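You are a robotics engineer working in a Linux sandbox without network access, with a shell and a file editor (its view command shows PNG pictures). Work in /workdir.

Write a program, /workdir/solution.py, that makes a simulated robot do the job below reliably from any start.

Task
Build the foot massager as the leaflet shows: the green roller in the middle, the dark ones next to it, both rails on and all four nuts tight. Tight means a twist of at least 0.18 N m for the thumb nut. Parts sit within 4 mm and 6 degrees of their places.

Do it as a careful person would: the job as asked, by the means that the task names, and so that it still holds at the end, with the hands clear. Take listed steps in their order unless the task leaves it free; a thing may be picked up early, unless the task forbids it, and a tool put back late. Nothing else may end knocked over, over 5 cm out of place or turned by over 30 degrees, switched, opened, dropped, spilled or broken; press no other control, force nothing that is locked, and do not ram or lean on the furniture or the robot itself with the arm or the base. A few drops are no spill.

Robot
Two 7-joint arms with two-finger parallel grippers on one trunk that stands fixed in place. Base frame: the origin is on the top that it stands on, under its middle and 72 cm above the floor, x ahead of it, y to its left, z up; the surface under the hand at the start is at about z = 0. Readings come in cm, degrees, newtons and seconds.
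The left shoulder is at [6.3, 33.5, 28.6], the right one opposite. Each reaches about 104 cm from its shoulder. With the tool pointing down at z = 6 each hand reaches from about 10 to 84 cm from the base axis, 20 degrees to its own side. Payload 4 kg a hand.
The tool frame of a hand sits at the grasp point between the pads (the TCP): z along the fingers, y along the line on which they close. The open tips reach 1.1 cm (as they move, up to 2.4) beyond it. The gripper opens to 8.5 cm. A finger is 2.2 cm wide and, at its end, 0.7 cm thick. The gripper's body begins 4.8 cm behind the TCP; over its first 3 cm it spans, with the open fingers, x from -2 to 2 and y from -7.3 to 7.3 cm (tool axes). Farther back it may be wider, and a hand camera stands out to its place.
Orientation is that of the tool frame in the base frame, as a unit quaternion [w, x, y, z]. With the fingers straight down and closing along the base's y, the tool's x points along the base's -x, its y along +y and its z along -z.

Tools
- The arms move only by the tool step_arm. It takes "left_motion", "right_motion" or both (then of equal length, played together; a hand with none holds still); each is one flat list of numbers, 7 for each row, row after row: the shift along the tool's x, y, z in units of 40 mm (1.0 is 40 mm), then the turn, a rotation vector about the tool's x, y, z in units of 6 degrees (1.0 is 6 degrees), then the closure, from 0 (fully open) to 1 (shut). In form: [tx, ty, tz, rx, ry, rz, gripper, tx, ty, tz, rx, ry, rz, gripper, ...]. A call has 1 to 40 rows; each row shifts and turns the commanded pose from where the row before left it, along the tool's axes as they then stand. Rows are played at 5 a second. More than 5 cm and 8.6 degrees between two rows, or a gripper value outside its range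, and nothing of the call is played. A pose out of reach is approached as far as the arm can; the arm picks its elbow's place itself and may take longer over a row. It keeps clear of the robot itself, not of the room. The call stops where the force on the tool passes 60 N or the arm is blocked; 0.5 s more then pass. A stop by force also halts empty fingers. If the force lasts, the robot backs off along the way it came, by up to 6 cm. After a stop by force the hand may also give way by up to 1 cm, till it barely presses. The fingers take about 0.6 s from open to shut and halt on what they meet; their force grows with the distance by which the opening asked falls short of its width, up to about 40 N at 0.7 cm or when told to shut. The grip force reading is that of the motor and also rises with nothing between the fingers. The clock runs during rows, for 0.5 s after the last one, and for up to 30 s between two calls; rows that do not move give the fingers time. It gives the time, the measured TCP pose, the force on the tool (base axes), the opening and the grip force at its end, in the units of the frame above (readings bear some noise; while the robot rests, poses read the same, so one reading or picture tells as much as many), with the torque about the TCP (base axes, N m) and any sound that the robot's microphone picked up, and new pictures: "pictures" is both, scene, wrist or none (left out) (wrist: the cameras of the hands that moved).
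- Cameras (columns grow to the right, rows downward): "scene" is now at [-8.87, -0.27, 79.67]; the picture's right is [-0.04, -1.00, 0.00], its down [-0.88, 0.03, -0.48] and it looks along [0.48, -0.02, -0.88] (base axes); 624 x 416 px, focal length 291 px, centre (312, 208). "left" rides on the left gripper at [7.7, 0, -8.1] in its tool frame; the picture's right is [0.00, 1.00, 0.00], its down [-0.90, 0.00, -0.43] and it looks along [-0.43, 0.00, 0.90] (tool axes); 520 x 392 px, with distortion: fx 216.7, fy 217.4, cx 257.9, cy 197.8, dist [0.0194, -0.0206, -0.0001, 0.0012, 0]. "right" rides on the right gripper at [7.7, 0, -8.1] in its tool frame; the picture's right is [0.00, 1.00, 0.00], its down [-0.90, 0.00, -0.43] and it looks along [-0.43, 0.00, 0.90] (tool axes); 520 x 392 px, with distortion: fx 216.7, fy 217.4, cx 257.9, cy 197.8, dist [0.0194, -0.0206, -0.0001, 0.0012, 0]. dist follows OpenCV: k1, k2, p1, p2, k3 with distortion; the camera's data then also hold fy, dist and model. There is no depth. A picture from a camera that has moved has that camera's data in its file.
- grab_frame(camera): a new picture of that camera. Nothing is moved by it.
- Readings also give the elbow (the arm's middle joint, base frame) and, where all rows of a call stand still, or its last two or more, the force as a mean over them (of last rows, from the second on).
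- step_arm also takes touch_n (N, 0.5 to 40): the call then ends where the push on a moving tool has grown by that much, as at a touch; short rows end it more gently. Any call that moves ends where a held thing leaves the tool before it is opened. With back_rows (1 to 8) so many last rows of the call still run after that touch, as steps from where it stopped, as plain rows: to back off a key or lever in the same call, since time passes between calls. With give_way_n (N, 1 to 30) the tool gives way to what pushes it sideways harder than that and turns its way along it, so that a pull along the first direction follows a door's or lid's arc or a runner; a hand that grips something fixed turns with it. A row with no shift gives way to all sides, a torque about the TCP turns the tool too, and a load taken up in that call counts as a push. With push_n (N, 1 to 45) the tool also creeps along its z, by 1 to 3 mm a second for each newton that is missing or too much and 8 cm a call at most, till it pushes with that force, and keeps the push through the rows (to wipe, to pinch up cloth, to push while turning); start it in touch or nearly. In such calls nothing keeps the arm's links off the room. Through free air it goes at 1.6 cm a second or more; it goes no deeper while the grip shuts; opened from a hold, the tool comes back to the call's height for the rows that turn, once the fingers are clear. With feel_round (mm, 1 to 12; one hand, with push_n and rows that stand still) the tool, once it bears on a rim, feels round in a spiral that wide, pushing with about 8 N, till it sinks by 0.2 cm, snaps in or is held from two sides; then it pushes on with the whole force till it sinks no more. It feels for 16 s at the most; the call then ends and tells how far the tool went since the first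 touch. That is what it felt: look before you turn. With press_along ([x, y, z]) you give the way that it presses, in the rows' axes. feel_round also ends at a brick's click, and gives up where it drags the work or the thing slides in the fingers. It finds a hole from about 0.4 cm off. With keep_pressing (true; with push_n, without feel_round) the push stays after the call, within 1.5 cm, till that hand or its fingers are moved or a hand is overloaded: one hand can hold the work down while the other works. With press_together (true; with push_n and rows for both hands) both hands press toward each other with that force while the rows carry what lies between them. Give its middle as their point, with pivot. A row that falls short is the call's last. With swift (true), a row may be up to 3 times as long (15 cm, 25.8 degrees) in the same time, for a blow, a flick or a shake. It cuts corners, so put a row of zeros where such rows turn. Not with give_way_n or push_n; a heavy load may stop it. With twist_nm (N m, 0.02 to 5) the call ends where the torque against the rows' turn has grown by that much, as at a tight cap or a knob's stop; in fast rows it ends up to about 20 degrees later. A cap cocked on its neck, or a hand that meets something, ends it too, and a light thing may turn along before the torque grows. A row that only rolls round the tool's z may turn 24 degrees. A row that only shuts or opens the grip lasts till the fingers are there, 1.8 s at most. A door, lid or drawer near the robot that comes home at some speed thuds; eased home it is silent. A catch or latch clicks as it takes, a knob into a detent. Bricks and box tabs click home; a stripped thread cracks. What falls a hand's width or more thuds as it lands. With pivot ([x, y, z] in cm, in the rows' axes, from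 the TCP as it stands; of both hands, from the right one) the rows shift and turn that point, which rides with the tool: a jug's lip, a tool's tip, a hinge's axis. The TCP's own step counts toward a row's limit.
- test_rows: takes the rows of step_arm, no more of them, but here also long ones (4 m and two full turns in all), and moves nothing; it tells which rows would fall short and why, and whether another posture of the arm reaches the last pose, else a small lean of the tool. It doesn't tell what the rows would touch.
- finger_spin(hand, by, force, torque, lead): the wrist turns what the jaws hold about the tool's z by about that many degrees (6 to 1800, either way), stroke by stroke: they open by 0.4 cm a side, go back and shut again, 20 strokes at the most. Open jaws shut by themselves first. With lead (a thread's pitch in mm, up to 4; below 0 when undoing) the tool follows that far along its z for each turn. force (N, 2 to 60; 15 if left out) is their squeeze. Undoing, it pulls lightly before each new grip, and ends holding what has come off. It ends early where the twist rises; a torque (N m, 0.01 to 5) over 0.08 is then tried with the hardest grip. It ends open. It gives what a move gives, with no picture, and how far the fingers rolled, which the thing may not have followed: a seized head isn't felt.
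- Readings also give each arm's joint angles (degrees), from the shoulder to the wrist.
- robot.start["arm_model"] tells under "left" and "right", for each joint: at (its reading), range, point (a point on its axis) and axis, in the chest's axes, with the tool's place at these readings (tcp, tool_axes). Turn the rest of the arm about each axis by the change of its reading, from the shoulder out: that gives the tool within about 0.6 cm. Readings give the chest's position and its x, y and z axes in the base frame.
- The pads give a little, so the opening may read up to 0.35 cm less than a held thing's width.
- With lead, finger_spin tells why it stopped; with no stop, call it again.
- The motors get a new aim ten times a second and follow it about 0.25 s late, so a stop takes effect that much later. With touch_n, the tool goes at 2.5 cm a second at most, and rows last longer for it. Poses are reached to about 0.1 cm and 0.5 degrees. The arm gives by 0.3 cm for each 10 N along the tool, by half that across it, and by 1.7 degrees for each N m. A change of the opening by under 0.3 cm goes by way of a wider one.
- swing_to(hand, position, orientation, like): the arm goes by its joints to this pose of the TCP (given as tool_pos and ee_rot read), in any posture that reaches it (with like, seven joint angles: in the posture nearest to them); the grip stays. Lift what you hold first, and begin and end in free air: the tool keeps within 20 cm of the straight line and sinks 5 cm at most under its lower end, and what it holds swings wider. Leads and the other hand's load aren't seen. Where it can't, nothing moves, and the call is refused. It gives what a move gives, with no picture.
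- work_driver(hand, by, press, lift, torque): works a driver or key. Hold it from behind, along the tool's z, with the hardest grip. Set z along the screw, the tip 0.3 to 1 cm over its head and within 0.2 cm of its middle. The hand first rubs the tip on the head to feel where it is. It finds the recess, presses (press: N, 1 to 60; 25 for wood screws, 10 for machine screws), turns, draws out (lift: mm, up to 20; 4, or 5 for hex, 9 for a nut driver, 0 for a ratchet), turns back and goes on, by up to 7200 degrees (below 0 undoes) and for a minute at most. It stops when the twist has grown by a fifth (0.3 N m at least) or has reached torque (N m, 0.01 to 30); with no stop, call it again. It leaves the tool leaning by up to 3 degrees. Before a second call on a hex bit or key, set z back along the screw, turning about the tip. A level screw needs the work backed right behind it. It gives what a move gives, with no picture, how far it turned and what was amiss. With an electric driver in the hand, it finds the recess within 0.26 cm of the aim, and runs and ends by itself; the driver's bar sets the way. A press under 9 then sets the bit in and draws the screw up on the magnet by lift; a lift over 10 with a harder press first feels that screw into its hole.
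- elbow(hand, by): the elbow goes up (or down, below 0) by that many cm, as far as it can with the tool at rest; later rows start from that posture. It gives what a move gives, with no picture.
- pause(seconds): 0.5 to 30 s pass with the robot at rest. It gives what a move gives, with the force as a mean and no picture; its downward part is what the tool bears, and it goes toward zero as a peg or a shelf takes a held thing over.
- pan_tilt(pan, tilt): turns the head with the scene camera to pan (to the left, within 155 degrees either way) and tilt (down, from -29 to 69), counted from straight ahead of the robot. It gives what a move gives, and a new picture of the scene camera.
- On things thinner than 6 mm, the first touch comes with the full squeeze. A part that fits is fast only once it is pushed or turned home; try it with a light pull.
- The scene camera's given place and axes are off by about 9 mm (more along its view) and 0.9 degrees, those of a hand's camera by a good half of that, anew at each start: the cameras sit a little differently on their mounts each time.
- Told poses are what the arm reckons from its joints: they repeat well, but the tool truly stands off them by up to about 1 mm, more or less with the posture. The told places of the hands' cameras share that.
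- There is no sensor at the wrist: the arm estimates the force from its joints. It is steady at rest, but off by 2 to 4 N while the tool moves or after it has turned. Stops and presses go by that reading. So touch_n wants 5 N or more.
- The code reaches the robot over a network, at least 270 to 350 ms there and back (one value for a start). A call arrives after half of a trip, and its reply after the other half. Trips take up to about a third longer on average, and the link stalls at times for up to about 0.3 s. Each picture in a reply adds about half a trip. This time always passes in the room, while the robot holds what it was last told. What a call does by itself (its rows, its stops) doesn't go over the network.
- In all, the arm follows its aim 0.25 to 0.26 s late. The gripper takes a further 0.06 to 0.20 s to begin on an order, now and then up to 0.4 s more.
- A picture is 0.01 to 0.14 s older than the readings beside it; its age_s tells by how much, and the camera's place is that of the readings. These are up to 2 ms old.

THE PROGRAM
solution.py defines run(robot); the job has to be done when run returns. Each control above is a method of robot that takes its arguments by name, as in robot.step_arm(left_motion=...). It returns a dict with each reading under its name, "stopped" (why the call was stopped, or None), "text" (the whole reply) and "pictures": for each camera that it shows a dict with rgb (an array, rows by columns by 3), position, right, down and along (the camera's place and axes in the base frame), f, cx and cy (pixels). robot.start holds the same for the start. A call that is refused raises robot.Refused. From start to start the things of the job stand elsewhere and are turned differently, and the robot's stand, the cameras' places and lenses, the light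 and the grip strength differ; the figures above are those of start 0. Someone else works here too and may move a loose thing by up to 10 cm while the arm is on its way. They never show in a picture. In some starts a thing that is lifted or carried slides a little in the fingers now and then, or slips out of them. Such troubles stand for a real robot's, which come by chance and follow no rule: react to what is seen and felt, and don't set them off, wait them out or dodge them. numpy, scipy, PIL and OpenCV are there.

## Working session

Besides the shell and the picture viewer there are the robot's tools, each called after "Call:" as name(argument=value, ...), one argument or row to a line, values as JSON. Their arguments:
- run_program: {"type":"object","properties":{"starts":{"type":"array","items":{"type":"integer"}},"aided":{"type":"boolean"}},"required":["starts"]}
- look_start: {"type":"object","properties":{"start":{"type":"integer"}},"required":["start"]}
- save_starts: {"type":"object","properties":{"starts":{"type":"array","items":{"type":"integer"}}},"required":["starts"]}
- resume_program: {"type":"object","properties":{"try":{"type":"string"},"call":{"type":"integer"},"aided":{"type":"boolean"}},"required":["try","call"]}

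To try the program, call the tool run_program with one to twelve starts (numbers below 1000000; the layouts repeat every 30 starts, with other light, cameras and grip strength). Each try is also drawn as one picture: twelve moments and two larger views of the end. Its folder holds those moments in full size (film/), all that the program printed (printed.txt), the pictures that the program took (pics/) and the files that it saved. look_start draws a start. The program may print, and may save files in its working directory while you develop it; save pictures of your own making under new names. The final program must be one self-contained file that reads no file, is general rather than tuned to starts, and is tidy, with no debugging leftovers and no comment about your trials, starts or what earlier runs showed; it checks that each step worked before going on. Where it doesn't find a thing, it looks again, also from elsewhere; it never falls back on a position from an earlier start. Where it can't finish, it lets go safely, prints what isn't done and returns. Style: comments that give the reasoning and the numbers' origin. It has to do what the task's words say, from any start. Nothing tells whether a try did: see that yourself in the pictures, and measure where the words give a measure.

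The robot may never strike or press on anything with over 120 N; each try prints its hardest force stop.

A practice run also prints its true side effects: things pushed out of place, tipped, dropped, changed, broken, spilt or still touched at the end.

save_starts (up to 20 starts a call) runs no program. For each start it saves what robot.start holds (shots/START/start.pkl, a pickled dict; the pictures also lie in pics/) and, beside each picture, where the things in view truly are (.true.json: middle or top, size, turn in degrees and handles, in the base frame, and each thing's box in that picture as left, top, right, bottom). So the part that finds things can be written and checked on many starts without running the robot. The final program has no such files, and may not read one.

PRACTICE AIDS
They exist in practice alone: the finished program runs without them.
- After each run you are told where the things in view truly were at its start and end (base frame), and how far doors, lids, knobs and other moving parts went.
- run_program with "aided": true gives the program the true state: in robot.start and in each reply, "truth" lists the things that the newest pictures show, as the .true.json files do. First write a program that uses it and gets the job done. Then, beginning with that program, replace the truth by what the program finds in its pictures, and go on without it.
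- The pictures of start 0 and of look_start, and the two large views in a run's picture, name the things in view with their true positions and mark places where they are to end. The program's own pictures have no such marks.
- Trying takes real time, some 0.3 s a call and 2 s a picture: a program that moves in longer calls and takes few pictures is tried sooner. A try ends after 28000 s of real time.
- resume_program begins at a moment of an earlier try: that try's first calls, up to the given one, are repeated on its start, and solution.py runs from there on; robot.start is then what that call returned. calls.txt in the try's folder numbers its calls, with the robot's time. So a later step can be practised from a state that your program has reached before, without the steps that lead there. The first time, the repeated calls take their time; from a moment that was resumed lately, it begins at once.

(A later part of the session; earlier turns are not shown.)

```bash
cd /workdir && wc -l src/* && cat build.sh && cat src/g_job.py
```

```text
   77 src/a_core.py
  142 src/b_shapes.py
  189 src/c_view.py
  198 src/d_search.py
   87 src/e_room.py
  125 src/f_arm.py
  835 src/g_job.py
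 1653 total
#!/bin/bash
cd /workdir; cat src/*.py > solution.py; [ "$1" = final ] || cat dev/tail.py "$@" >> solution.py; python -m py_compile solution.py; wc -l solution.py

# ---------------------------------------------------------------- the job

ROLLERS = {0: 'jade', -1: 'ribbed', 1: 'ribbed', -2: 'toothed', 2: 'toothed'}    # by slot, as on the leaflet
STUDS = list(itertools.product((-1, 1), (-1, 1)))                                # (end, side)
WIDTHS = {'jade': 3.4, 'ribbed': 3.4, 'toothed': 3.4, 'rail': 2., 'nut': 2.55}
TABLE = 57                 # from the middle of the work to the table's side edges
NO_ROOM = -.25             # an overlap of the fingers with a neighbour that no error of sight explains
TORQUE = .3                # N m: well over the 0.18 asked for, and half of what the fingers can turn


class Mishap(Exception):
    """An attempt failed in a way that another attempt may mend."""


# A way to grip a part: the tool's pose in the base's axes and in the part's, the part's width between
# the pads, and the opening to come with. A plan adds the arm, and how much room the fingers will have.
Grasp = collections.namedtuple('Grasp', 'cost tool grip width opening')
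Plan = collections.namedtuple('Plan', Grasp._fields + ('arm', 'gap'))


def grasps(kind, part):
    """Ways to grip a part, the best first. Each option is a table of values and their costs.
    `depth` is how far the tips reach past the part's middle, `spare` how much wider they come open."""
    if kind == 'nut':
        # One that has fallen over is gripped at a slant, so as to stand it up by slanting the other way.
        upright = slant(part) < 12
        pitches = range(-30, 31, 6) if upright else range(-144, 145, 6)
        options = [{spin: 0 for spin in range(0, 360, 15)}, {0: 0}, {0: 0} if upright else {0: 0, -.5: .3, .5: .3},
                   {a: .08 * abs(a) + bool(a) for a in pitches}, {.3: 0, 0: .7}, {1.5: 0, .8: .6}]
    elif kind == 'rail':
        # 2.8 from the middle, the inner finger will pass between two rollers.
        options = [{0: 0, 180: 0}, {0: 0, -5: 1.5, 5: 1.5}, {2.8: 0, -2.8: 1.5, 0: 2, 5: 2.5},
                   {a: .1 * abs(a) for a in range(-12, 13, 4)}, {.3: 0, .1: .7, -.1: 2}, {1.6: 0, .9: .5}]
    else:
        options = [{0: 0, 180: 0}, {a: 0 for a in range(-32, 33, 8)}, {x: .25 * abs(x) for x in range(-2, 5)},
                   {a: .1 * abs(a) for a in range(-15, 16, 5)}, {.9: 0, .5: .8}, {1.4: 0, .8: .5}]
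    sides = [(0, WIDTHS[kind], options)]
    if kind == 'rail' and slant(part) > 30:
        # Across its thickness. Rolled by more than 24 degrees, its diagonal, it turns on edge in the fingers.
        options = [{0: 0, 180: 0}, {a: abs(a) / 30 for a in range(-50, 51, 10)},
                   {x: abs(x) / 4 for x in (-5, -2, 0, 2, 5)}, {0: 0, -10: 1, 10: 1},
                   {.1: 0, -.3: .5}, {2.7: 0, 1.9: .5}]
        sides += [(-90, .9, options), (90, .9, options)]
    ways = []
    for side, width, options in sides:
        for choice in itertools.product(*(option.items() for option in options)):
            (spin, roll, offset, pitch, depth, spare), costs = zip(*choice)
            grip = pose(rx=side) @ pose(x=offset, ry=pitch) @ DOWN @ pose(z=depth - tip(width))
            tool = part @ pose(rz=spin) @ pose(rx=roll) @ grip
            lean = 180 - slant(tool)
            # Tips that end short of the middle of a nut's fluted grip would squeeze it out.
            if lean < 55 and (kind != 'nut' or apply(inv(grip), [0, 0, .4])[2] < tip(width) - .25):
                ways.append(Grasp(sum(costs) + .04 * lean, tool, grip, width, width + spare))
    return sorted(ways, key=lambda way: way.cost)


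class Job:
    def __init__(self, robot):
        self.robot = robot
        self.arms = [Arm(name, robot.start) for name in ('left', 'right')]
        self.frame = self.leaflet = None
        self.trays = {}
        self.middle = np.array([37., 0.])          # of the work; until it is seen, straight ahead
        self.loose = {kind: [] for kind in WIDTHS}
        self.doubts = []                                   # (kind, pose) of parts that proved false or out of reach
        self.attempt, self.failures = None, []             # the plan in hand, and those that failed at this step
        self.slots, self.rails, self.nuts = [], [], []     # what is on the frame so far
        self.shoved_from = 1                               # the wall that the rollers stand clear of
        self.flat, self.tight = [], []                     # the rails and nuts that passed their checks

    # ------------------------------------------------------------ moving

    def play(self, rows, look=False, **options):
        """Plays each arm's rows, together. Returns why they stopped (or None) and the pictures."""
        count = max(map(len, rows.values()))
        rows = {arm: own + [arm.still()] * (count - len(own)) for arm, own in rows.items()}
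        for first in range(0, count, 40):
            motions = {arm.name + '_motion': [float(v) for row in own[first:first + 40] for v in row]
                       for arm, own in rows.items()}
            pictures = 'wrist' if look and first + 40 >= count else 'none'
            try:
                reply = self.robot.step_arm(**motions, **options, pictures=pictures)
            except self.robot.Refused as refusal:
                for arm in rows:
                    arm.read(self.robot.pause(seconds=.5))
                    arm.settle(True)
                raise Mishap(f'a move was refused: {refusal}')
            short = any('out of reach' in key for key in reply)
            stopped = reply['stopped'] or ('out of reach' if short else None)
            if stopped:
                break
        views = []
        for arm in rows:
            arm.read(reply)
            arm.settle(stopped or 'push_n' in options)
            if arm.name in reply.get('pictures', {}):
                views.append(View(reply['pictures'][arm.name], arm.measured, arm.opening, arm.mount))
            if arm.load and arm.opening < .5:
                lost, arm.load = arm.load, None
                raise Mishap(f'the {lost} slipped out of the fingers')
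        return stopped, views

    def move(self, arm, *goals, look=False, step=4.5):
        stopped, views = self.play({arm: arm.rows(goals, min(step, 3) if arm.load else step)}, look)
        if stopped:
            raise Mishap(f'the {arm.name} arm stopped: {stopped}')
        return views[0] if look else None

    def feel(self, arm, goal, step=.5, force=6):
        """Goes to the goal unless something is in the way. Returns how far short it ended."""
        stopped, _ = self.play({arm: arm.rows([goal], step)[:-1]}, touch_n=force)
        return norm(arm.measured[:3, 3] - goal[:3, 3]) if stopped else 0.

    def set_fingers(self, arm, width):
        arm.width = width
        if width:
            arm.load = None
        self.play({arm: [arm.still()]})

    def look(self, arm):
        return self.play({arm: [arm.still()]}, True)[1][0]

    def travel(self, arm, goal, look=False):
        """Up, across as low as is clear, and down to the goal."""
        self.make_room(arm, goal[1, 3])
        points, blocks = arm.points(), self.obstacles()
        floor = STUD_TOP + .3                           # what is carried low has not far to fall
        ends = [raised(T, max(0, floor - apply(T, points)[:, 2].min())) for T in (arm.T, goal)]
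        best = None
        for lift, back in ((.8, 0), (2.5, 0), (2.5, 6), (6, 0), (6, 6), (6, 12), (12, 0), (12, 12), (20, 6)):
            way = [raised(T, lift if T[2, 3] < 20 else 0) for T in ends]
            if back:                                    # draw back from the leaflet before turning
                way[1:1] = [pose(x=-back * (T[0, 3] > self.middle[0] - 6)) @ T for T in way]
            poses = [T for a, b in zip(way, way[1:]) for T in arm.path(a, b, 3)]
            gap = min(clearance(apply(T, points), blocks) for T in poses)
            if best is None or gap > best[0]:
                best = gap, way
            if gap > .9:
                break
        return self.move(arm, *best[1], goal, look=look)

    def rest_pose(self, arm, busy_y=None):
        y = arm.side * self.middle[1] + 30
        if busy_y is not None:
            y = max(y, arm.side * busy_y + 28)
        return hand_at(min(self.middle[0], 34 if y > 45 else 99), arm.side * y, 30)

    def make_room(self, arm, y):
        """Takes the other hand out of the way of work at y."""
        other = self.arms[arm is self.arms[0]]
        rest = self.rest_pose(other, y)
        if other.T[2, 3] < 25 or other.side * (other.T[1, 3] - rest[1, 3]) < -3:
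            self.move(other, raised(other.T, max(0, 18 - other.T[2, 3])), rest)

    def look_from(self, poses):
        """Takes both hands to these poses, high over the table, and returns their pictures."""
        rows = {arm: arm.rows([raised(arm.T, max(0, 20 - arm.T[2, 3])), T]) for arm, T in zip(self.arms, poses)}
        stopped, views = self.play(rows, True)
        if stopped:                                     # one arm that falls short stops the other too
            for arm, T in zip(self.arms, poses):
                self.straighten(arm)
                self.play({arm: arm.rows([T])})
            views = [self.look(arm) for arm in self.arms]
        return views

    def straighten(self, arm):
        """Brings the arm back to its plain posture, from which all the work is in reach.
        It first goes to where its upper arm stands upright and can roll without swinging the hand."""
        bearing = 20 * arm.side
        upright, T = (hand_at(*apply(pose(rz=bearing), [reach, 0, 0])[:2] + arm.shoulder[:2], 28, bearing)
                      for reach in (30, 38))
        self.play({arm: arm.rows([raised(arm.T, max(0, 20 - arm.T[2, 3])), upright], tilt=0)})
        orientation = np.roll(Rotation.from_matrix(T[:3, :3]).as_quat(), 1)
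        try:
            arm.read(self.robot.swing_to(hand=arm.name, position=T[:3, 3].tolist(), orientation=orientation.tolist(),
                                         like=[-20., 10., 0., 103., 0., 67., 0.]))
            arm.settle(True)
        except self.robot.Refused as refusal:
            print(f'The {arm.name} arm keeps its posture: {refusal}')

    def untwist(self):
        for arm in self.arms:
            if arm.is_twisted():
                self.straighten(arm)

    # ------------------------------------------------------------ what is where

    def slot_pose(self, slot):
        return self.frame @ pose(slot * PITCH, 0, AXLE_Z, rz=90)

    def rail_pose(self, side):
        return self.frame @ pose(0, side * STUD_Y, RAIL_Z)

    def nut_pose(self, stud):
        return self.frame @ pose(stud[0] * STUD_X, stud[1] * STUD_Y, NUT_Z)

    def mounted(self):
        return ([(ROLLERS[slot], self.slot_pose(slot)) for slot in self.slots]
                + [('rail', self.rail_pose(side)) for side in self.rails]
                + [('nut', self.nut_pose(stud)) for stud in self.nuts])

    def missing(self, kind):
        total = {'jade': 1, 'nut': 4}.get(kind, 2)
        return total - sum(other == kind for other, _ in self.mounted())

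    def obstacles(self, but=None):
        parts = self.mounted() + [(kind, T) for kind, known in self.loose.items() for T in known if T is not but]
        blocks = STANDS + frame_blocks(self.frame) + [b for part in parts for b in part_blocks(*part)]
        blocks += [b for side, T in self.trays.items() for b in tray_blocks(T, side)]
        return blocks + (leaflet_blocks(self.leaflet) if self.leaflet is not None else [])

    def floors(self):
        return ([block(pose(), (-99, 99, -99, 99, -9, 0))]
                + [block(T, (-14.5, 14.5, -13, 13, -9, .5)) for T in self.trays.values()])

    def fit_frame(self, views, prior, sigma):
        for view in views:
            for slot in self.slots:
                view.hide(apply(prior @ inv(self.frame) @ self.slot_pose(slot), part_points('jade')[:-8]), 1)
        return fit(Frame(self.rails, self.nuts), prior, sigma, views)

    def search_frame(self, views):
        """Finds the frame anywhere in these pictures."""
        shape, rated = Frame(self.rails, self.nuts), []
        # Its two ends are alike; keep the way round that the slots and sides are numbered by.
        known = [] if self.frame is None else [self.frame]
        about = heading(known[0][:, 0]) if known else -90
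        for T in known + [raised(T, -WALL_TOP) for _, T in candidates('frame', views, 6, shape=shape, about=about)]:
            # Each picture is fitted by itself, as the cameras may not agree yet.
            fits = [fit(shape, T, [.6, .6, .5, 1, 1, 2], [view], 2) for view in views]
            seen = [view.share_in_sight(shape, place) for view, (place, _) in zip(views, fits)]
            rated.append((np.dot(seen, [share for _, share in fits]), sum(seen), T))
        matched, seen, T = max(rated, key=lambda rating: rating[0] + .05 * (rating[2] is self.frame))
        if seen < .5 or matched < .62 * seen:
            return False
        T, _ = fit(shape, T, [.6, .6, .3, .3, .3, 2], views)
        self.frame = raised(levelled(T), -T[2, 3])
        return True

    def outlooks(self):
        """Pairs of poses that show the whole table between them, the most telling first."""
        x, y = self.middle
        for ahead, aside, facing, lean in ((0, 30, 0, 0), (0, 16, 0, 0), (-8, 24, 0, 20), (-3, 45, -50, 0),
                                           (-10, 48, 0, 15), (-6, 30, 90, 0)):
            yield [pose(x + ahead, y + arm.side * aside, 30, ry=lean) @ hand_at(0, 0, 0, arm.side * facing)
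                   for arm in self.arms]

    def get_bearings(self):
        """Finds the frame, the trays and the leaflet, and calibrates both cameras on the frame."""
        for poses in self.outlooks():
            try:
                views = self.look_from(poses)
                if self.search_frame(views):
                    self.middle[1] = self.frame[1, 3]
                    self.untwist()
                    for arm, far in zip(self.arms, views):
                        self.calibrate_camera(arm, far)
                    break
            except Mishap as mishap:
                print(f'Looking again: {mishap}.')
        else:
            raise Mishap('the frame is not to be seen')
        views = self.look_from(next(self.outlooks()))
        for score, T in candidates('tray', views, 2):
            if score > .3:
                self.trays[np.sign(T[1, 3] - self.frame[1, 3])] = T @ pose(z=-.5)
        if self.trays:
            self.middle = np.mean([T[:2, 3] for T in self.trays.values()], 0) * [1, 0] + [3, self.middle[1]]
        score, T = candidates('leaflet', views, 1)[0]
        self.leaflet = T @ pose(x=-1) if score > .7 else None
< truncated lines 282-553 >
...ng + 1.6), part_points(kind)
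        x0, y0 = self.middle
        spots = [(x, y, a) for x in np.arange(19, x0 + 10, 2) for y in np.arange(y0 - 44, y0 + 45, 2)
                 for a in range(0, 360, 30)]
        spots.sort(key=lambda s: np.hypot(s[0] - now[0, 3], s[1] - now[1, 3])
                   + abs(wrap(s[2] - heading(now[:, 0]))) / 30)
        # A nut that fell over is stood up by stages: it also rests on rim and boss, and on its rim.
        # A rail that was on edge is let go at a slant, from which it falls flat.
        turns = {'nut': [pose(ry=s * a) for a in (52, 90, 102) for s in (1, -1)],
                 'rail': [pose(rx=a) for a in (50, -50)]}
        for turn in [pose()] + turns.get(kind, []):
            if slant(turn @ arm.grip) < 120:
                continue
            rest = -min(apply(turn, part)[:, 2].min(), apply(turn @ arm.grip, hand)[:, 2].min() - .1)
            for x, y, a in spots:
                on_tray = any(abs(apply(inv(T), [x, y, 0]))[:2].max() < 13 for T in self.trays.values())
                T = pose(x, y, rest + .5 * on_tray, rz=a) @ turn
                plumb = hand_at(x, y, 3, heading(arm.wrist(hand_at(x, y, 3))))
                tool = T @ arm.grip
                if (arm.reaches(tool) and arm.reaches(plumb) and clearance(apply(T, part), blocks) > 1.8
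                        and clearance(apply(tool, hand), blocks) > .7 and clearance(apply(tool, hand), floors) > 0):
                    return T
        return None

    def put_down(self, arm):
        """Lays the load down on a free spot."""
        kind = arm.load
        self.move(arm, raised(arm.T, 3), step=1.5)
        T = self.free_spot(arm)
        if T is None:
            raise Mishap(f'there is no free spot for the {kind}')
        self.travel(arm, raised(T @ arm.grip, 2))
        self.feel(arm, raised(T @ arm.grip, -.2), .4)
        self.let_go(arm, 1.6)

    def take(self, kind, places):
        """Picks up a part with a grip that lets it go to one of these places. Returns the arm and that place."""
        for _ in range(4):
            arm = self.pick(kind, places)
            found = self.best_goal(arm, kind, arm.grip, places)
            if found:
                return arm, found[1]
            self.put_down(arm)
        raise Mishap(f'the {kind} could not be gripped in a useful way')

    def reach_down(self, arm, on_frame, opening):
        """Takes the open fingers down to a pose that is given in the frame's axes."""
        arm.width = opening
        for _ in range(3):
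            if self.see_frame(arm, self.travel(arm, raised(self.frame @ on_frame, 5), look=True)):
                self.move(arm, raised(self.frame @ on_frame, 2.5))
                if self.feel(arm, self.frame @ on_frame, force=8) < .5:
                    return
                break
        raise Mishap('the fingers did not get to their place on the frame')

    def nearest_hand(self, poses):
        """The arm, and that one of these poses in the frame's axes, which take the least moving."""
        ways = [(norm(six(inv(arm.T) @ self.frame @ T) * [1, 1, 1, .1, .1, .1]), arm, T)
                for arm in self.arms for T in poses if arm.reaches(self.frame @ T)]
        if not ways:
            raise Mishap('the frame is out of reach')
        return min(ways, key=lambda way: way[0])[1:]

    # ------------------------------------------------------------ the steps of the leaflet

    def mount_roller(self, kind):
        free = [slot for slot, name in ROLLERS.items() if name == kind and slot not in self.slots]
        arm, slot = self.take(kind, free)
        nudge, grip = 0, None
        for _ in range(4):
            goal = self.line_up(arm, slot, pose(z=5.2))
            # It has 0.1 of room at each end. The end that met a wall has been tipped up in the fingers.
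            if grip is not None:
                nudge += .05 * np.clip(six(grip @ inv(arm.grip))[4], -1, 1)
            goal, grip = goal @ pose(x=nudge), arm.grip
            self.move(arm, raised(goal, 3) @ arm.grip, step=1)
            self.feel(arm, raised(goal, -.3) @ arm.grip)
            if self.height_over(arm, goal) < .35:
                break
            self.move(arm, raised(arm.T, 5.2 - self.height_over(arm, goal)), step=1)
        else:
            raise Mishap(f'the {kind} roller does not go into its slot')
        self.shove(arm, 1)
        self.let_go(arm)
        T, share = fit(SHAPES[kind], self.slot_pose(slot), [.3, .3, .4, 0, 3, 2], [self.look(arm)])
        off = six(inv(self.slot_pose(slot)) @ T)
        if share < .5 or norm(off[:3]) > .6 or norm(off[4:]) > 4:
            raise Mishap(f'the {kind} roller does not lie in its slot')
        self.slots.append(slot)

    def shove(self, arm, side):
        """Slides the gripped roller away from the wall on that side. A roller reaches as high as
        the rails, and one that is off centre by its 0.1 of play would hold the rail up."""
        self.move(arm, pose(*self.frame[:3, 1] * -side * .25) @ raised(arm.T, .05))

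    def shove_rollers(self, side):
        grip = DOWN @ pose(z=.9 - tip(WIDTHS['jade']))
        for slot in sorted(self.slots):
            arm, tool = self.nearest_hand([pose(slot * PITCH, 0, AXLE_Z, rz=a) @ grip for a in (90, -90)])
            self.reach_down(arm, tool, 4.7)
            self.set_fingers(arm, 0)
            self.shove(arm, side)
            self.set_fingers(arm, 4.6)
            self.move(arm, raised(arm.T, 4), step=1.5)
        self.shoved_from = side

    def mount_rail(self, side):
        if self.shoved_from != side:
            self.shove_rollers(side)
        arm, _ = self.take('rail', [side])
        # Its holes are only 0.12 wider than the studs, so after a miss try round about.
        for dx, dy in ((0, 0), (0, 0), (.1, 0), (-.1, 0), (0, .1), (0, -.1), (.15, .15), (-.15, -.15)):
            # Look from beside the wall, which the rail would hide from right above.
            goal = self.line_up(arm, side, pose(0, -2.6 * side, 3)) @ pose(dx, dy)
            self.move(arm, raised(goal, 3) @ arm.grip, raised(goal, 2.5) @ arm.grip, step=1)
            self.feel(arm, raised(goal, 1.2) @ arm.grip, .3)
            # A stud under one end tips the rail in the fingers before any force is felt.
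            self.see_load(arm, self.look(arm))
            holes = apply(arm.measured @ inv(arm.grip), [[-STUD_X, 0, -.45], [STUD_X, 0, -.45]])
            if holes[:, 2].max() - self.frame[2, 3] < STUD_TOP - .35:
                break
            self.move(arm, raised(arm.T, 2), step=1)
        else:
            raise Mishap('the rail does not go onto its studs')
        outward = pose(*self.frame[:3, 1] * side * .06)
        self.feel(arm, outward @ raised(arm.T, -.25 - self.height_over(arm, goal)), .3)
        self.let_go(arm, .9)
        self.rails.append(side)

    def check_rail(self, side):
        """Sees that the rail lies flat on its wall. One that does not is put on again."""
        for _ in range(2):
            arm, above = self.nearest_hand([pose(0, side * STUD_Y, RAIL_Z, rz=a) @ pose(-3, 0, 9) @ DOWN
                                            for a in (0, 180)])
            arm.width = OPEN
            views = [self.travel(arm, self.frame @ pose(y=side * aside) @ above, look=True) for aside in (-7, 3)]
            T, share = fit(SHAPES['rail'], self.rail_pose(side), [.2, .2, .4, 6, 2, .4], views)
            off = six(inv(self.rail_pose(side)) @ T)
            if share > .5 and abs(off[2]) < .27 and abs(off[4]) < 1.5:
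                self.flat.append(side)
                return
            if share < .5 or off[2] > 1:                # this is not a roller holding it up
                break
            self.shove_rollers(side)
        self.rails.remove(side)
        raise Mishap('a rail does not lie flat on its wall')

    def skirt_frame(self, arm, stud):
        """Carries a nut round the frame's corners to the stud's side of it. If it fell between
        the rollers, which are closer together than a finger is wide, it could not be got out."""
        x, y, _ = apply(inv(self.frame), arm.T[:3, 3])
        end, side = np.sign(x), stud[1]
        if side * y < STUD_Y and not self.is_on_frame(arm.T):
            _, _, goal = self.best_goal(arm, 'nut', arm.grip, [stud])
            for wall in (side,) if abs(x) > 16 else (-side, side):
                corner = apply(self.frame, [16 * end, 9 * wall, NUT_Z + 2.2])
                tool = pose(*corner - goal[:3, 3]) @ goal @ arm.grip
                if self.can_work(arm, tool):
                    self.travel(arm, tool)

    def gauge_nut(self, arm, stud):
        """Stands the held nut on the rail for a moment. One picture cannot tell how deep it sits in
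        the fingers, and that is needed to tell the stud's tip from the start of its thread."""
        inward = pose(x=-4.5 * stud[0])                 # so far that the fingers clear the stud
        goal = self.line_up(arm, stud, inward @ pose(z=2.2))
        spot = self.frame @ inward @ inv(self.frame) @ goal
        self.move(arm, raised(spot, .8) @ arm.grip, step=1)
        if not self.feel(arm, raised(spot, -.8) @ arm.grip, .25):
            raise Mishap('the nut did not meet the rail')
        arm.grip = pose(z=self.height_over(arm, goal)) @ arm.grip
        self.move(arm, raised(arm.T, 2.2), step=1)

    def mount_nut(self):
        arm, stud = self.take('nut', [stud for stud in STUDS if stud not in self.nuts])
        self.skirt_frame(arm, stud)
        for dx, dy in ((0, 0), (.15, 0), (-.15, 0), (0, 0), (0, .15), (0, -.15)):
            if dx == dy == 0:
                self.gauge_nut(arm, stud)
            goal = self.line_up(arm, stud, pose(z=2.2)) @ pose(dx, dy)
            self.move(arm, raised(goal, 1.6) @ arm.grip, step=1)
            # The thread starts 0.6 above the tight place; on the stud's tip the nut is at 1.2.
            if not self.feel(arm, raised(goal, .1) @ arm.grip, .25):
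                arm.grip = pose(rx=180) @ arm.grip
                raise Mishap('the nut meets no thread, so it is upside down')
            if self.height_over(arm, goal) > .85:
                self.play({arm: [arm.still()] * 2}, push_n=8, feel_round=3, press_along=(-arm.T[2, :3]).tolist())
            if self.height_over(arm, goal) < .85:
                self.let_go(arm)
                self.nuts.append(stud)
                return
            self.move(arm, raised(arm.T, 1), step=1)
        raise Mishap('the nut does not go onto its stud')

    def spin(self, arm, by, **limit):
        """Turns the nut along its thread, whose pitch is 1 mm. Returns whether it came to the torque."""
        reply = self.robot.finger_spin(hand=arm.name, by=by, lead=float(np.sign(by)), **limit)
        arm.read(reply)
        arm.settle(True)
        arm.width = min(OPEN, arm.opening)
        return 'torque' in (reply['stopped'] or '')

    def nut_height(self, arm, stud):
        """Feels with shut fingers how far the nut is above its tight place."""
        self.move(arm, raised(arm.T, 3), step=1.5)
        self.set_fingers(arm, 0)
        top = NUT_Z + .9 + tip(0)
        self.feel(arm, raised(arm.T, top - .9 - arm.T[2, 3]), .3)
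        height = arm.T[2, 3] - top
        self.move(arm, raised(arm.T, 3), step=1.5)
        return height

    def tighten(self, stud):
        grip = pose(stud[0] * STUD_X, stud[1] * STUD_Y, NUT_Z + .4 + tip(WIDTHS['nut']) - .3)
        arm, tool = self.nearest_hand([grip @ pose(rz=a) @ DOWN for a in (0, 90, 180, 270)])
        self.reach_down(arm, tool, 4.2)
        # It has 6.2 turns to go. Strokes that watch the torque are slow, so they come last.
        self.spin(arm, 1700)
        tight = any(self.spin(arm, 1200, torque=TORQUE) for _ in range(3))
        height = self.nut_height(arm, stud)
        if tight and abs(height) < .3:
            self.tight.append(stud)
            return
        if tight and height > 0:                        # jammed on its thread: undo it
            self.reach_down(arm, tool, 4.2)
            self.spin(arm, -1500)
        if not -.3 < height < .45:
            self.nuts.remove(stud)
        raise Mishap('the nut did not get tight')

    # ------------------------------------------------------------ the whole job

    def steps(self):
        """What is still to do, in the leaflet's order, as (description, method, arguments)."""
        steps = [(f'put in a {kind} roller', self.mount_roller, kind)
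                 for slot, kind in ROLLERS.items() if slot not in self.slots]
        for side in (1, -1):
            steps += [('put on a rail', self.mount_rail, side)] * (side not in self.rails)
            steps += [('see that the rail lies flat', self.check_rail, side)] * (side not in self.flat)
        steps += [('tighten a nut', self.tighten, stud) for stud in self.nuts if stud not in self.tight]
        return steps + [('put on and tighten a nut', self.mount_nut)] * self.missing('nut')

    def clear_up(self):
        """Leaves both hands empty and clear of the work."""
        for arm in self.arms:
            for lay_down in (self.put_down, self.put_down, self.lower):
                try:
                    if arm.load:
                        lay_down(arm)
                except Mishap as mishap:
                    print(f'While clearing up: {mishap}.')
            if arm.T[2, 3] < 15:
                self.set_fingers(arm, min(OPEN, max(arm.opening + 1, 3)))
                self.play({arm: arm.rows([arm.T @ pose(z=-5)], 1.5)})
        self.loose = {kind: [] for kind in WIDTHS}

    def lower(self, arm):
        """Sets the load down right where it is."""
        self.feel(arm, raised(arm.T, -arm.T[2, 3]))
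        self.set_fingers(arm, arm.opening + 2)

    def build(self):
        """Does step after step. After a mishap it clears up, looks again and starts that step over."""
        self.get_bearings()
        fewest, tries = np.inf, 0
        while self.steps() and tries < 10:
            _, step, *arguments = self.steps()[0]
            self.attempt = None
            try:
                self.untwist()
                step(*arguments)
            except (Mishap, self.robot.Refused) as mishap:
                print(f'Trying again: {mishap}.')
                self.failures += [self.attempt] if self.attempt else []
                self.clear_up()
            left = len(self.steps()) + self.missing('nut')      # a nut that is off has two steps to go
            tries += 1
            if left < fewest:
                fewest, tries, self.failures = left, 0, []

    def withdraw(self):
        self.look_from([self.rest_pose(arm) for arm in self.arms])


def run(robot):
    job = Job(robot)
    for stage in (job.build, job.clear_up, job.withdraw):
        try:
            stage()
        except (Mishap, robot.Refused) as mishap:
            print(f'Giving up: {mishap}.')
    undone = [step[0] for step in job.steps()]
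    print('Not done: ' + '; '.join(undone) + '.' if undone else 'The foot massager is built.')
```

```bash
cd /workdir && sed -n 280,556p src/g_job.py
```

```text
            self.make_room(arm, T[1, 3])
            views.append(self.move(arm, T, look=True))
        T, share = calibrate(views, self.frame)
        if share < .65:
            arm.mount[:] = 0
            raise Mishap(f'the {arm.name} camera could not be calibrated')
        self.frame = levelled(T)

    def is_on_frame(self, T):
        return (abs(apply(inv(self.frame), T[:3, 3])[:2]) < [16, 11]).all()

    def doubt(self, kind, T):
        return sum(name == kind and norm(T[:2, 3] - other[:2, 3]) < 2 for name, other in self.doubts)

    def all_found(self, kind):
        return sum(not self.doubt(kind, T) for T in self.loose[kind]) >= self.missing(kind)

    def sightings(self, kind, views, rise):
        """Where parts of that kind may be, as (support, pose). With a `rise`, those on top of the frame."""
        hidden = [] if rise else [apply(T, part_points(name)) for name, T in self.mounted()]
        if self.leaflet is not None:                    # its drawings show the very parts that are looked for
            hidden.append(apply(self.leaflet @ pose(ry=27), lattice((0, 0, -21, 21, 0, 30), 2)))
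        views = [view.without(hidden) for view in views]
        for score, T in candidates(kind, views, 6 if kind == 'nut' else 4, rise):
            if score > .45 and (self.is_on_frame(T) if rise else abs(T[1, 3] - self.middle[1]) < TABLE):
                T, share = fit_anyhow(kind, raised(T, -.7 * (kind == 'nut')), views, self.obstacles() + self.floors())
                if share > .52 and colour_share(kind, T, views) > .5:
                    yield share, T

    def search_parts(self, views, kinds, rises=(0,)):
        """Adds the loose parts that these pictures show and that are not known yet."""
        for kind in (kind for kind in kinds if not self.all_found(kind)):
            alike = (kind, 'ribbed') if kind == 'rail' else (kind,)        # both are red
            found = [sighting for rise in rises for sighting in self.sightings(kind, views, rise)]
            for _, T in sorted(found, key=lambda sighting: -sighting[0]):
                # A part counts only by what the parts known so far do not account for.
                known = [(kind, T) for T in self.loose[kind]] + [part for part in self.mounted() if part[0] in alike]
                rest = [view.without([apply(place, part_points(name)) for name, place in known]) for view in views]
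                apart = all(norm(T[:3, 3] - place[:3, 3]) > 1.8 for _, place in known)
                if apart and colour_share(kind, T, rest) > .5 and not self.all_found(kind):
                    self.loose[kind].append(T)

    def survey(self, kind):
        """Looks the table over afresh, from more and more places, until all parts of that kind are found."""
        self.loose = {name: [] for name in WIDTHS}
        for number, poses in enumerate(self.outlooks()):
            views = self.look_from(poses)
            if number == 0:
                self.search_frame(views)
            self.search_parts(views, [kind], (0, 4) if number in (1, 5) else (0,))     # these show the frame best
            self.search_parts(views, [name for name in WIDTHS if name != kind])
            if self.all_found(kind):
                break
        if not self.loose[kind]:
            raise Mishap(f'no loose {kind} is to be seen')

    def see_frame(self, arm, view):
        """Fits the frame in a close picture; moves that follow are then free of the arm's own error."""
        T, share = self.fit_frame([view], raised(self.frame, -self.frame[2, 3]), [.25, .25, .06, .15, .15, .6])
        if share > .55:
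            self.frame = levelled(T)
            return True
        other = self.arms[arm is self.arms[0]]
        views = [self.move(arm, raised(arm.T, 26 - arm.T[2, 3]), look=True), self.look(other)]
        if not self.search_frame(views):
            raise Mishap('the frame is not where it was')
        return False

    # ------------------------------------------------------------ picking up

    def goals(self, kind, place):
        """The poses that a part may have at its place, each with a cost."""
        if kind == 'nut':                               # the stud is seen best from across its rail
            return [(abs(np.cos(np.radians(a))), self.nut_pose(place) @ pose(rz=a)) for a in range(0, 360, 15)]
        T = self.rail_pose(place) if kind == 'rail' else self.slot_pose(place)
        return [(0, T), (0, T @ pose(rz=180))]

    def can_work(self, arm, tool):
        """Whether the arm can come down to this pose, clear of the leaflet."""
        return arm.reaches(tool) and arm.reaches(raised(tool, 5)) and (
            self.leaflet is None or clearance(apply(tool, hand_points(OPEN)), leaflet_blocks(self.leaflet)) > 1)

    def best_goal(self, arm, kind, grip, places):
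        """The easiest (cost, place, part's pose) for this grip, or None if the arm can't get there."""
        best = None
        if slant(grip) < 130:                           # the hand would lie almost on the work
            return None
        if kind in PIECES and abs(grip[0, 3]) > 5:      # the fingers would land on a wall
            return None
        for place in places:
            for cost, T in self.goals(kind, place):
                tool = T @ grip
                cost += abs(arm.roll(tool)) / 150 + .02 * abs(T[1, 3] - arm.shoulder[1])
                if (best is None or cost < best[0]) and self.can_work(arm, tool):
                    best = cost, place, T
        return best

    def handicap(self, arm, tool, part):
        """What speaks against this arm for this grip: a twisted wrist, the other side of the table, failures."""
        crossing = max(0, arm.side * (self.middle[1] - part[1, 3]) - 10)
        again = [norm(six(inv(failed.tool) @ tool) / [1, 1, 1, 10, 10, 10]) < 1.2
                 for failed in self.failures if failed.arm is arm]
        return abs(arm.roll(tool)) / 150 + .12 * crossing + len(again) + 3 * sum(again)

    def plan(self, kind, part, places, arms):
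        """The best plan for taking this part to one of these places, or None."""
        blocks, floors = self.obstacles(but=part), self.floors()
        best, onward = None, {}
        for grasp in grasps(kind, part):
            if best and grasp.cost > best.cost:
                break
            extra = {}
            for arm in arms:
                if arm.reaches(grasp.tool) and arm.reaches(grasp.tool @ pose(z=-6.5)):
                    key = arm, grasp.grip.round(2).tobytes()
                    if key not in onward:               # with no goal, it takes laying down and a second grip
                        onward[key] = (self.best_goal(arm, kind, grasp.grip, places) or [8])[0]
                    extra[arm] = self.handicap(arm, grasp.tool, part) + onward[key]
            if extra and not (best and grasp.cost + min(extra.values()) > best.cost):
                arm = min(extra, key=extra.get)
                points = apply(grasp.tool, hand_points(grasp.opening, grasp.width))
                # Half a centimetre covers the errors of sight and arm; the floor's height is known better.
                # Grips with no room all count alike: the plainest of them serves for the close look.
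                gap = max(NO_ROOM, min(clearance(points, blocks), clearance(points, floors) + .4))
                cost = grasp.cost + extra[arm] + 6 * max(0, .5 - gap) + 40 * max(0, .1 - gap)
                if not best or cost < best.cost:
                    best = Plan(cost, *grasp[1:], arm, gap)
        return best

    def choose(self, kind, places):
        """The pose of the loose part that is to go next, and the plan for it."""
        if not self.all_found(kind):
            self.survey(kind)
        known = self.loose[kind]
        plans = {index: self.plan(kind, T, places, self.arms) for index, T in enumerate(known)}
        # One that lies on the frame is in the way of the others, so it goes first.
        rank = {index: plan.cost - 50 * self.is_on_frame(known[index]) + 100 * self.doubt(kind, known[index])
                for index, plan in plans.items() if plan}
        if not rank:
            raise Mishap(f'the {kind} is out of reach')
        index = min(rank, key=rank.get)
        self.attempt = plans[index]
        return known[index], plans[index]

    def inspect(self, kind, part, plan, places):
        """Looks at the part from close by, and ends over it. Returns its true pose and the plan for that."""
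        arm, views = plan.arm, []
        # Looks from the sides give its height and tilt. A rail's roll needs both sides.
        above = plan.tool @ pose(-2, 0, -10)
        above = raised(above, max(0, 15.5 - above[2, 3]))
        sides = [pose(*s * 8 * unit(above[:3, 1] * [1, 1, 0])) @ above for s in (-1, 1)]
        points, blocks = arm.points(), self.obstacles()
        sides = [T for T in sides if norm(arm.wrist(T)) < FARTHEST and clearance(apply(T, points), blocks) > 1]
        sides.sort(key=lambda T: norm(T[:2, 3] - arm.T[:2, 3]))
        arm.width = 6.5
        for T in sides[:1 + (kind == 'rail')] or [above]:
            views.append(self.move(arm, T, look=True) if views else self.travel(arm, T, look=True))
        for _ in range(4):
            arm.width = plan.opening
            views.append(self.move(arm, plan.tool @ pose(z=-6.5), look=True))
            self.loose[kind] = [T for T in self.loose[kind] if T is not part]
            seemed, part = part, fit_loose(kind, part, views, self.obstacles() + self.floors())
            if part is None:
                self.doubts.append((kind, seemed))
                raise Mishap(f'the {kind} is not where it seemed to be')
            plan = self.plan(kind, part, places, [arm])
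            if plan is None:
                raise Mishap(f'the {arm.name} arm cannot grip the {kind}')
            self.attempt = plan
            off = six(inv(arm.T) @ plan.tool @ pose(z=-6.5))
            if norm(off[:3]) < 1.5 and norm(off[3:]) < 20:
                break
        return part, plan

    def drag(self, kind, part, plan):
        """Draws a part that lies too near to something for a finger to pass a little away from that,
        with the shut fingertips pressed on it. Returns whether there was a way to do so."""
        arm, points, blocks = plan.arm, apply(part, part_points(kind)), self.obstacles()
        shift = max((pose(*apply(pose(rz=a), [2.5, 0, 0])) for a in range(0, 360, 15)),
                    key=lambda shift: clearance(apply(shift, points), blocks))
        press = hand_at(*part[:2, 3], points[:, 2].max() + tip(0), facing_and_lean(plan.tool)[0])
        if not (clearance(apply(shift, points), blocks) > 2 and arm.reaches(press) and arm.reaches(shift @ press)):
            return False
        arm.width = 0
        self.move(arm, raised(press, 3), raised(press, 1.2))
        self.feel(arm, raised(press, -.8), .3)
        self.play({arm: arm.rows([shift @ arm.T], .4)}, push_n=6)
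        self.move(arm, raised(arm.T, 4), step=1.5)
        self.loose[kind].append(shift @ part)
        return True

    def pick(self, kind, places):
        """Takes up a loose part of that kind and returns the arm that holds it."""
        for drags_left in (2, 1, 0):
            part, plan = self.inspect(kind, *self.choose(kind, places), places)
            if plan.gap > .25 or not drags_left or not self.drag(kind, part, plan):
                break
        if plan.gap == NO_ROOM:
            self.doubts.append((kind, part))
            raise Mishap(f'there is no room for the fingers round the {kind}')
        arm = plan.arm
        arm.width = plan.opening
        self.move(arm, plan.tool @ pose(z=-4))
        short = self.feel(arm, plan.tool, force=8)
        if short > .5:
            raise Mishap(f'the fingers met something on their way to the {kind}')
        if short:
            self.move(arm, arm.T @ pose(z=-.15))
        self.set_fingers(arm, 0)
        # A rail that is 0.07 too wide is caught by its corners, where it can snap round.
        slack = .07 + .04 * len(self.failures) if kind == 'rail' else .3
        if not -.25 < arm.opening - plan.width < slack:
            raise Mishap(f'the fingers did not close on the {kind} as they should')
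        arm.load, arm.grip = kind, plan.grip @ inv(plan.tool) @ arm.measured
        self.move(arm, raised(arm.T, 2.5), step=1)
        return arm

    def see_load(self, arm, view):
        """Measures how the part lies in the fingers. The pads fix it sideways; it can slide and tip."""
        kind, prior = arm.load, view.tool @ inv(arm.grip)
        shape = SHAPES[kind]
        if kind != 'nut':
            firm, slid, handicap = [.25, .08, .15, .2, 1.2, .4], [1.2, .08, .6, .2, 7, .4], .05
        elif unit(apply(inv(prior), view.camera[:3, 3]))[2] > .37:      # from above: gauge_nut feels its depth
            shape, firm, slid, handicap = Hole(), [.2, .08, .03, .3, 2, 0], [.4, .08, .03, .3, 15, 0], .08
        else:                                                           # from the side: its depth shows
            firm, slid, handicap = [.1, .08, .3, .3, 2, 0], [.2, .08, .3, .3, 15, 0], .08
        T, share = best_fit(shape, prior, [view], [(pose(), firm, 0), (pose(), slid, handicap)])
        if share < .45:
            raise Mishap(f'the {kind} does not lie in the fingers as it should')
        arm.grip = inv(T) @ view.tool
        view.hide(apply(T, part_points(kind)), 2)

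    def line_up(self, arm, place, hover):
        """Brings the load to `hover` from its place and measures both in one picture.
        Returns the pose that the load is to have there."""
        for _ in range(5):
            found = self.best_goal(arm, arm.load, arm.grip, [place])
            if found is None:
                raise Mishap(f'the {arm.load} cannot be put in place with this grip')
            on_frame = inv(self.frame) @ found[2]
            tool = self.frame @ hover @ on_frame @ arm.grip
            near = norm(six(inv(arm.T) @ tool)) < 8
            view = self.move(arm, tool, look=True) if near else self.travel(arm, tool, look=True)
            self.see_load(arm, view)
            if self.see_frame(arm, view):
                off = six(inv(arm.T) @ self.frame @ hover @ on_frame @ arm.grip)
                if norm(off[:3]) < .7 and norm(off[3:]) < 2.5:
                    return self.frame @ on_frame
        raise Mishap(f'the {arm.load} could not be lined up')

    def height_over(self, arm, goal):
        """How far the load is above its goal."""
        return (arm.measured @ inv(arm.grip))[2, 3] - goal[2, 3]

    def let_go(self, arm, spare=1.2):
        self.set_fingers(arm, arm.opening + spare)
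        self.move(arm, arm.T @ pose(z=-4), step=1.5)

    def free_spot(self, arm):
        """The nearest pose in which the load can lie free and be taken again, or None."""
        kind, blocks, floors = arm.load, self.obstacles(), self.floors()
        now = arm.T @ inv(arm.grip)
        hand, part = hand_points(arm.opening + 1.6), part_points(kind)
        x0, y0 = self.middle
        spots = [(x, y, a) for x in np.arange(19, x0 + 10, 2) for y in np.arange(y0 - 44, y0 + 45, 2)
                 for a in range(0, 360, 30)]
        spots.sort(key=lambda s: np.hypot(s[0] - now[0, 3], s[1] - now[1, 3])
                   + abs(wrap(s[2] - heading(now[:, 0]))) / 30)
        # A nut that fell over is stood up by stages: it also rests on rim and boss, and on its rim.
        # A rail that was on edge is let go at a slant, from which it falls flat.
        turns = {'nut': [pose(ry=s * a) for a in (52, 90, 102) for s in (1, -1)],
                 'rail': [pose(rx=a) for a in (50, -50)]}
        for turn in [pose()] + turns.get(kind, []):
            if slant(turn @ arm.grip) < 120:
                continue
            rest = -min(apply(turn, part)[:, 2].min(), apply(turn @ arm.grip, hand)[:, 2].min() - .1)
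```

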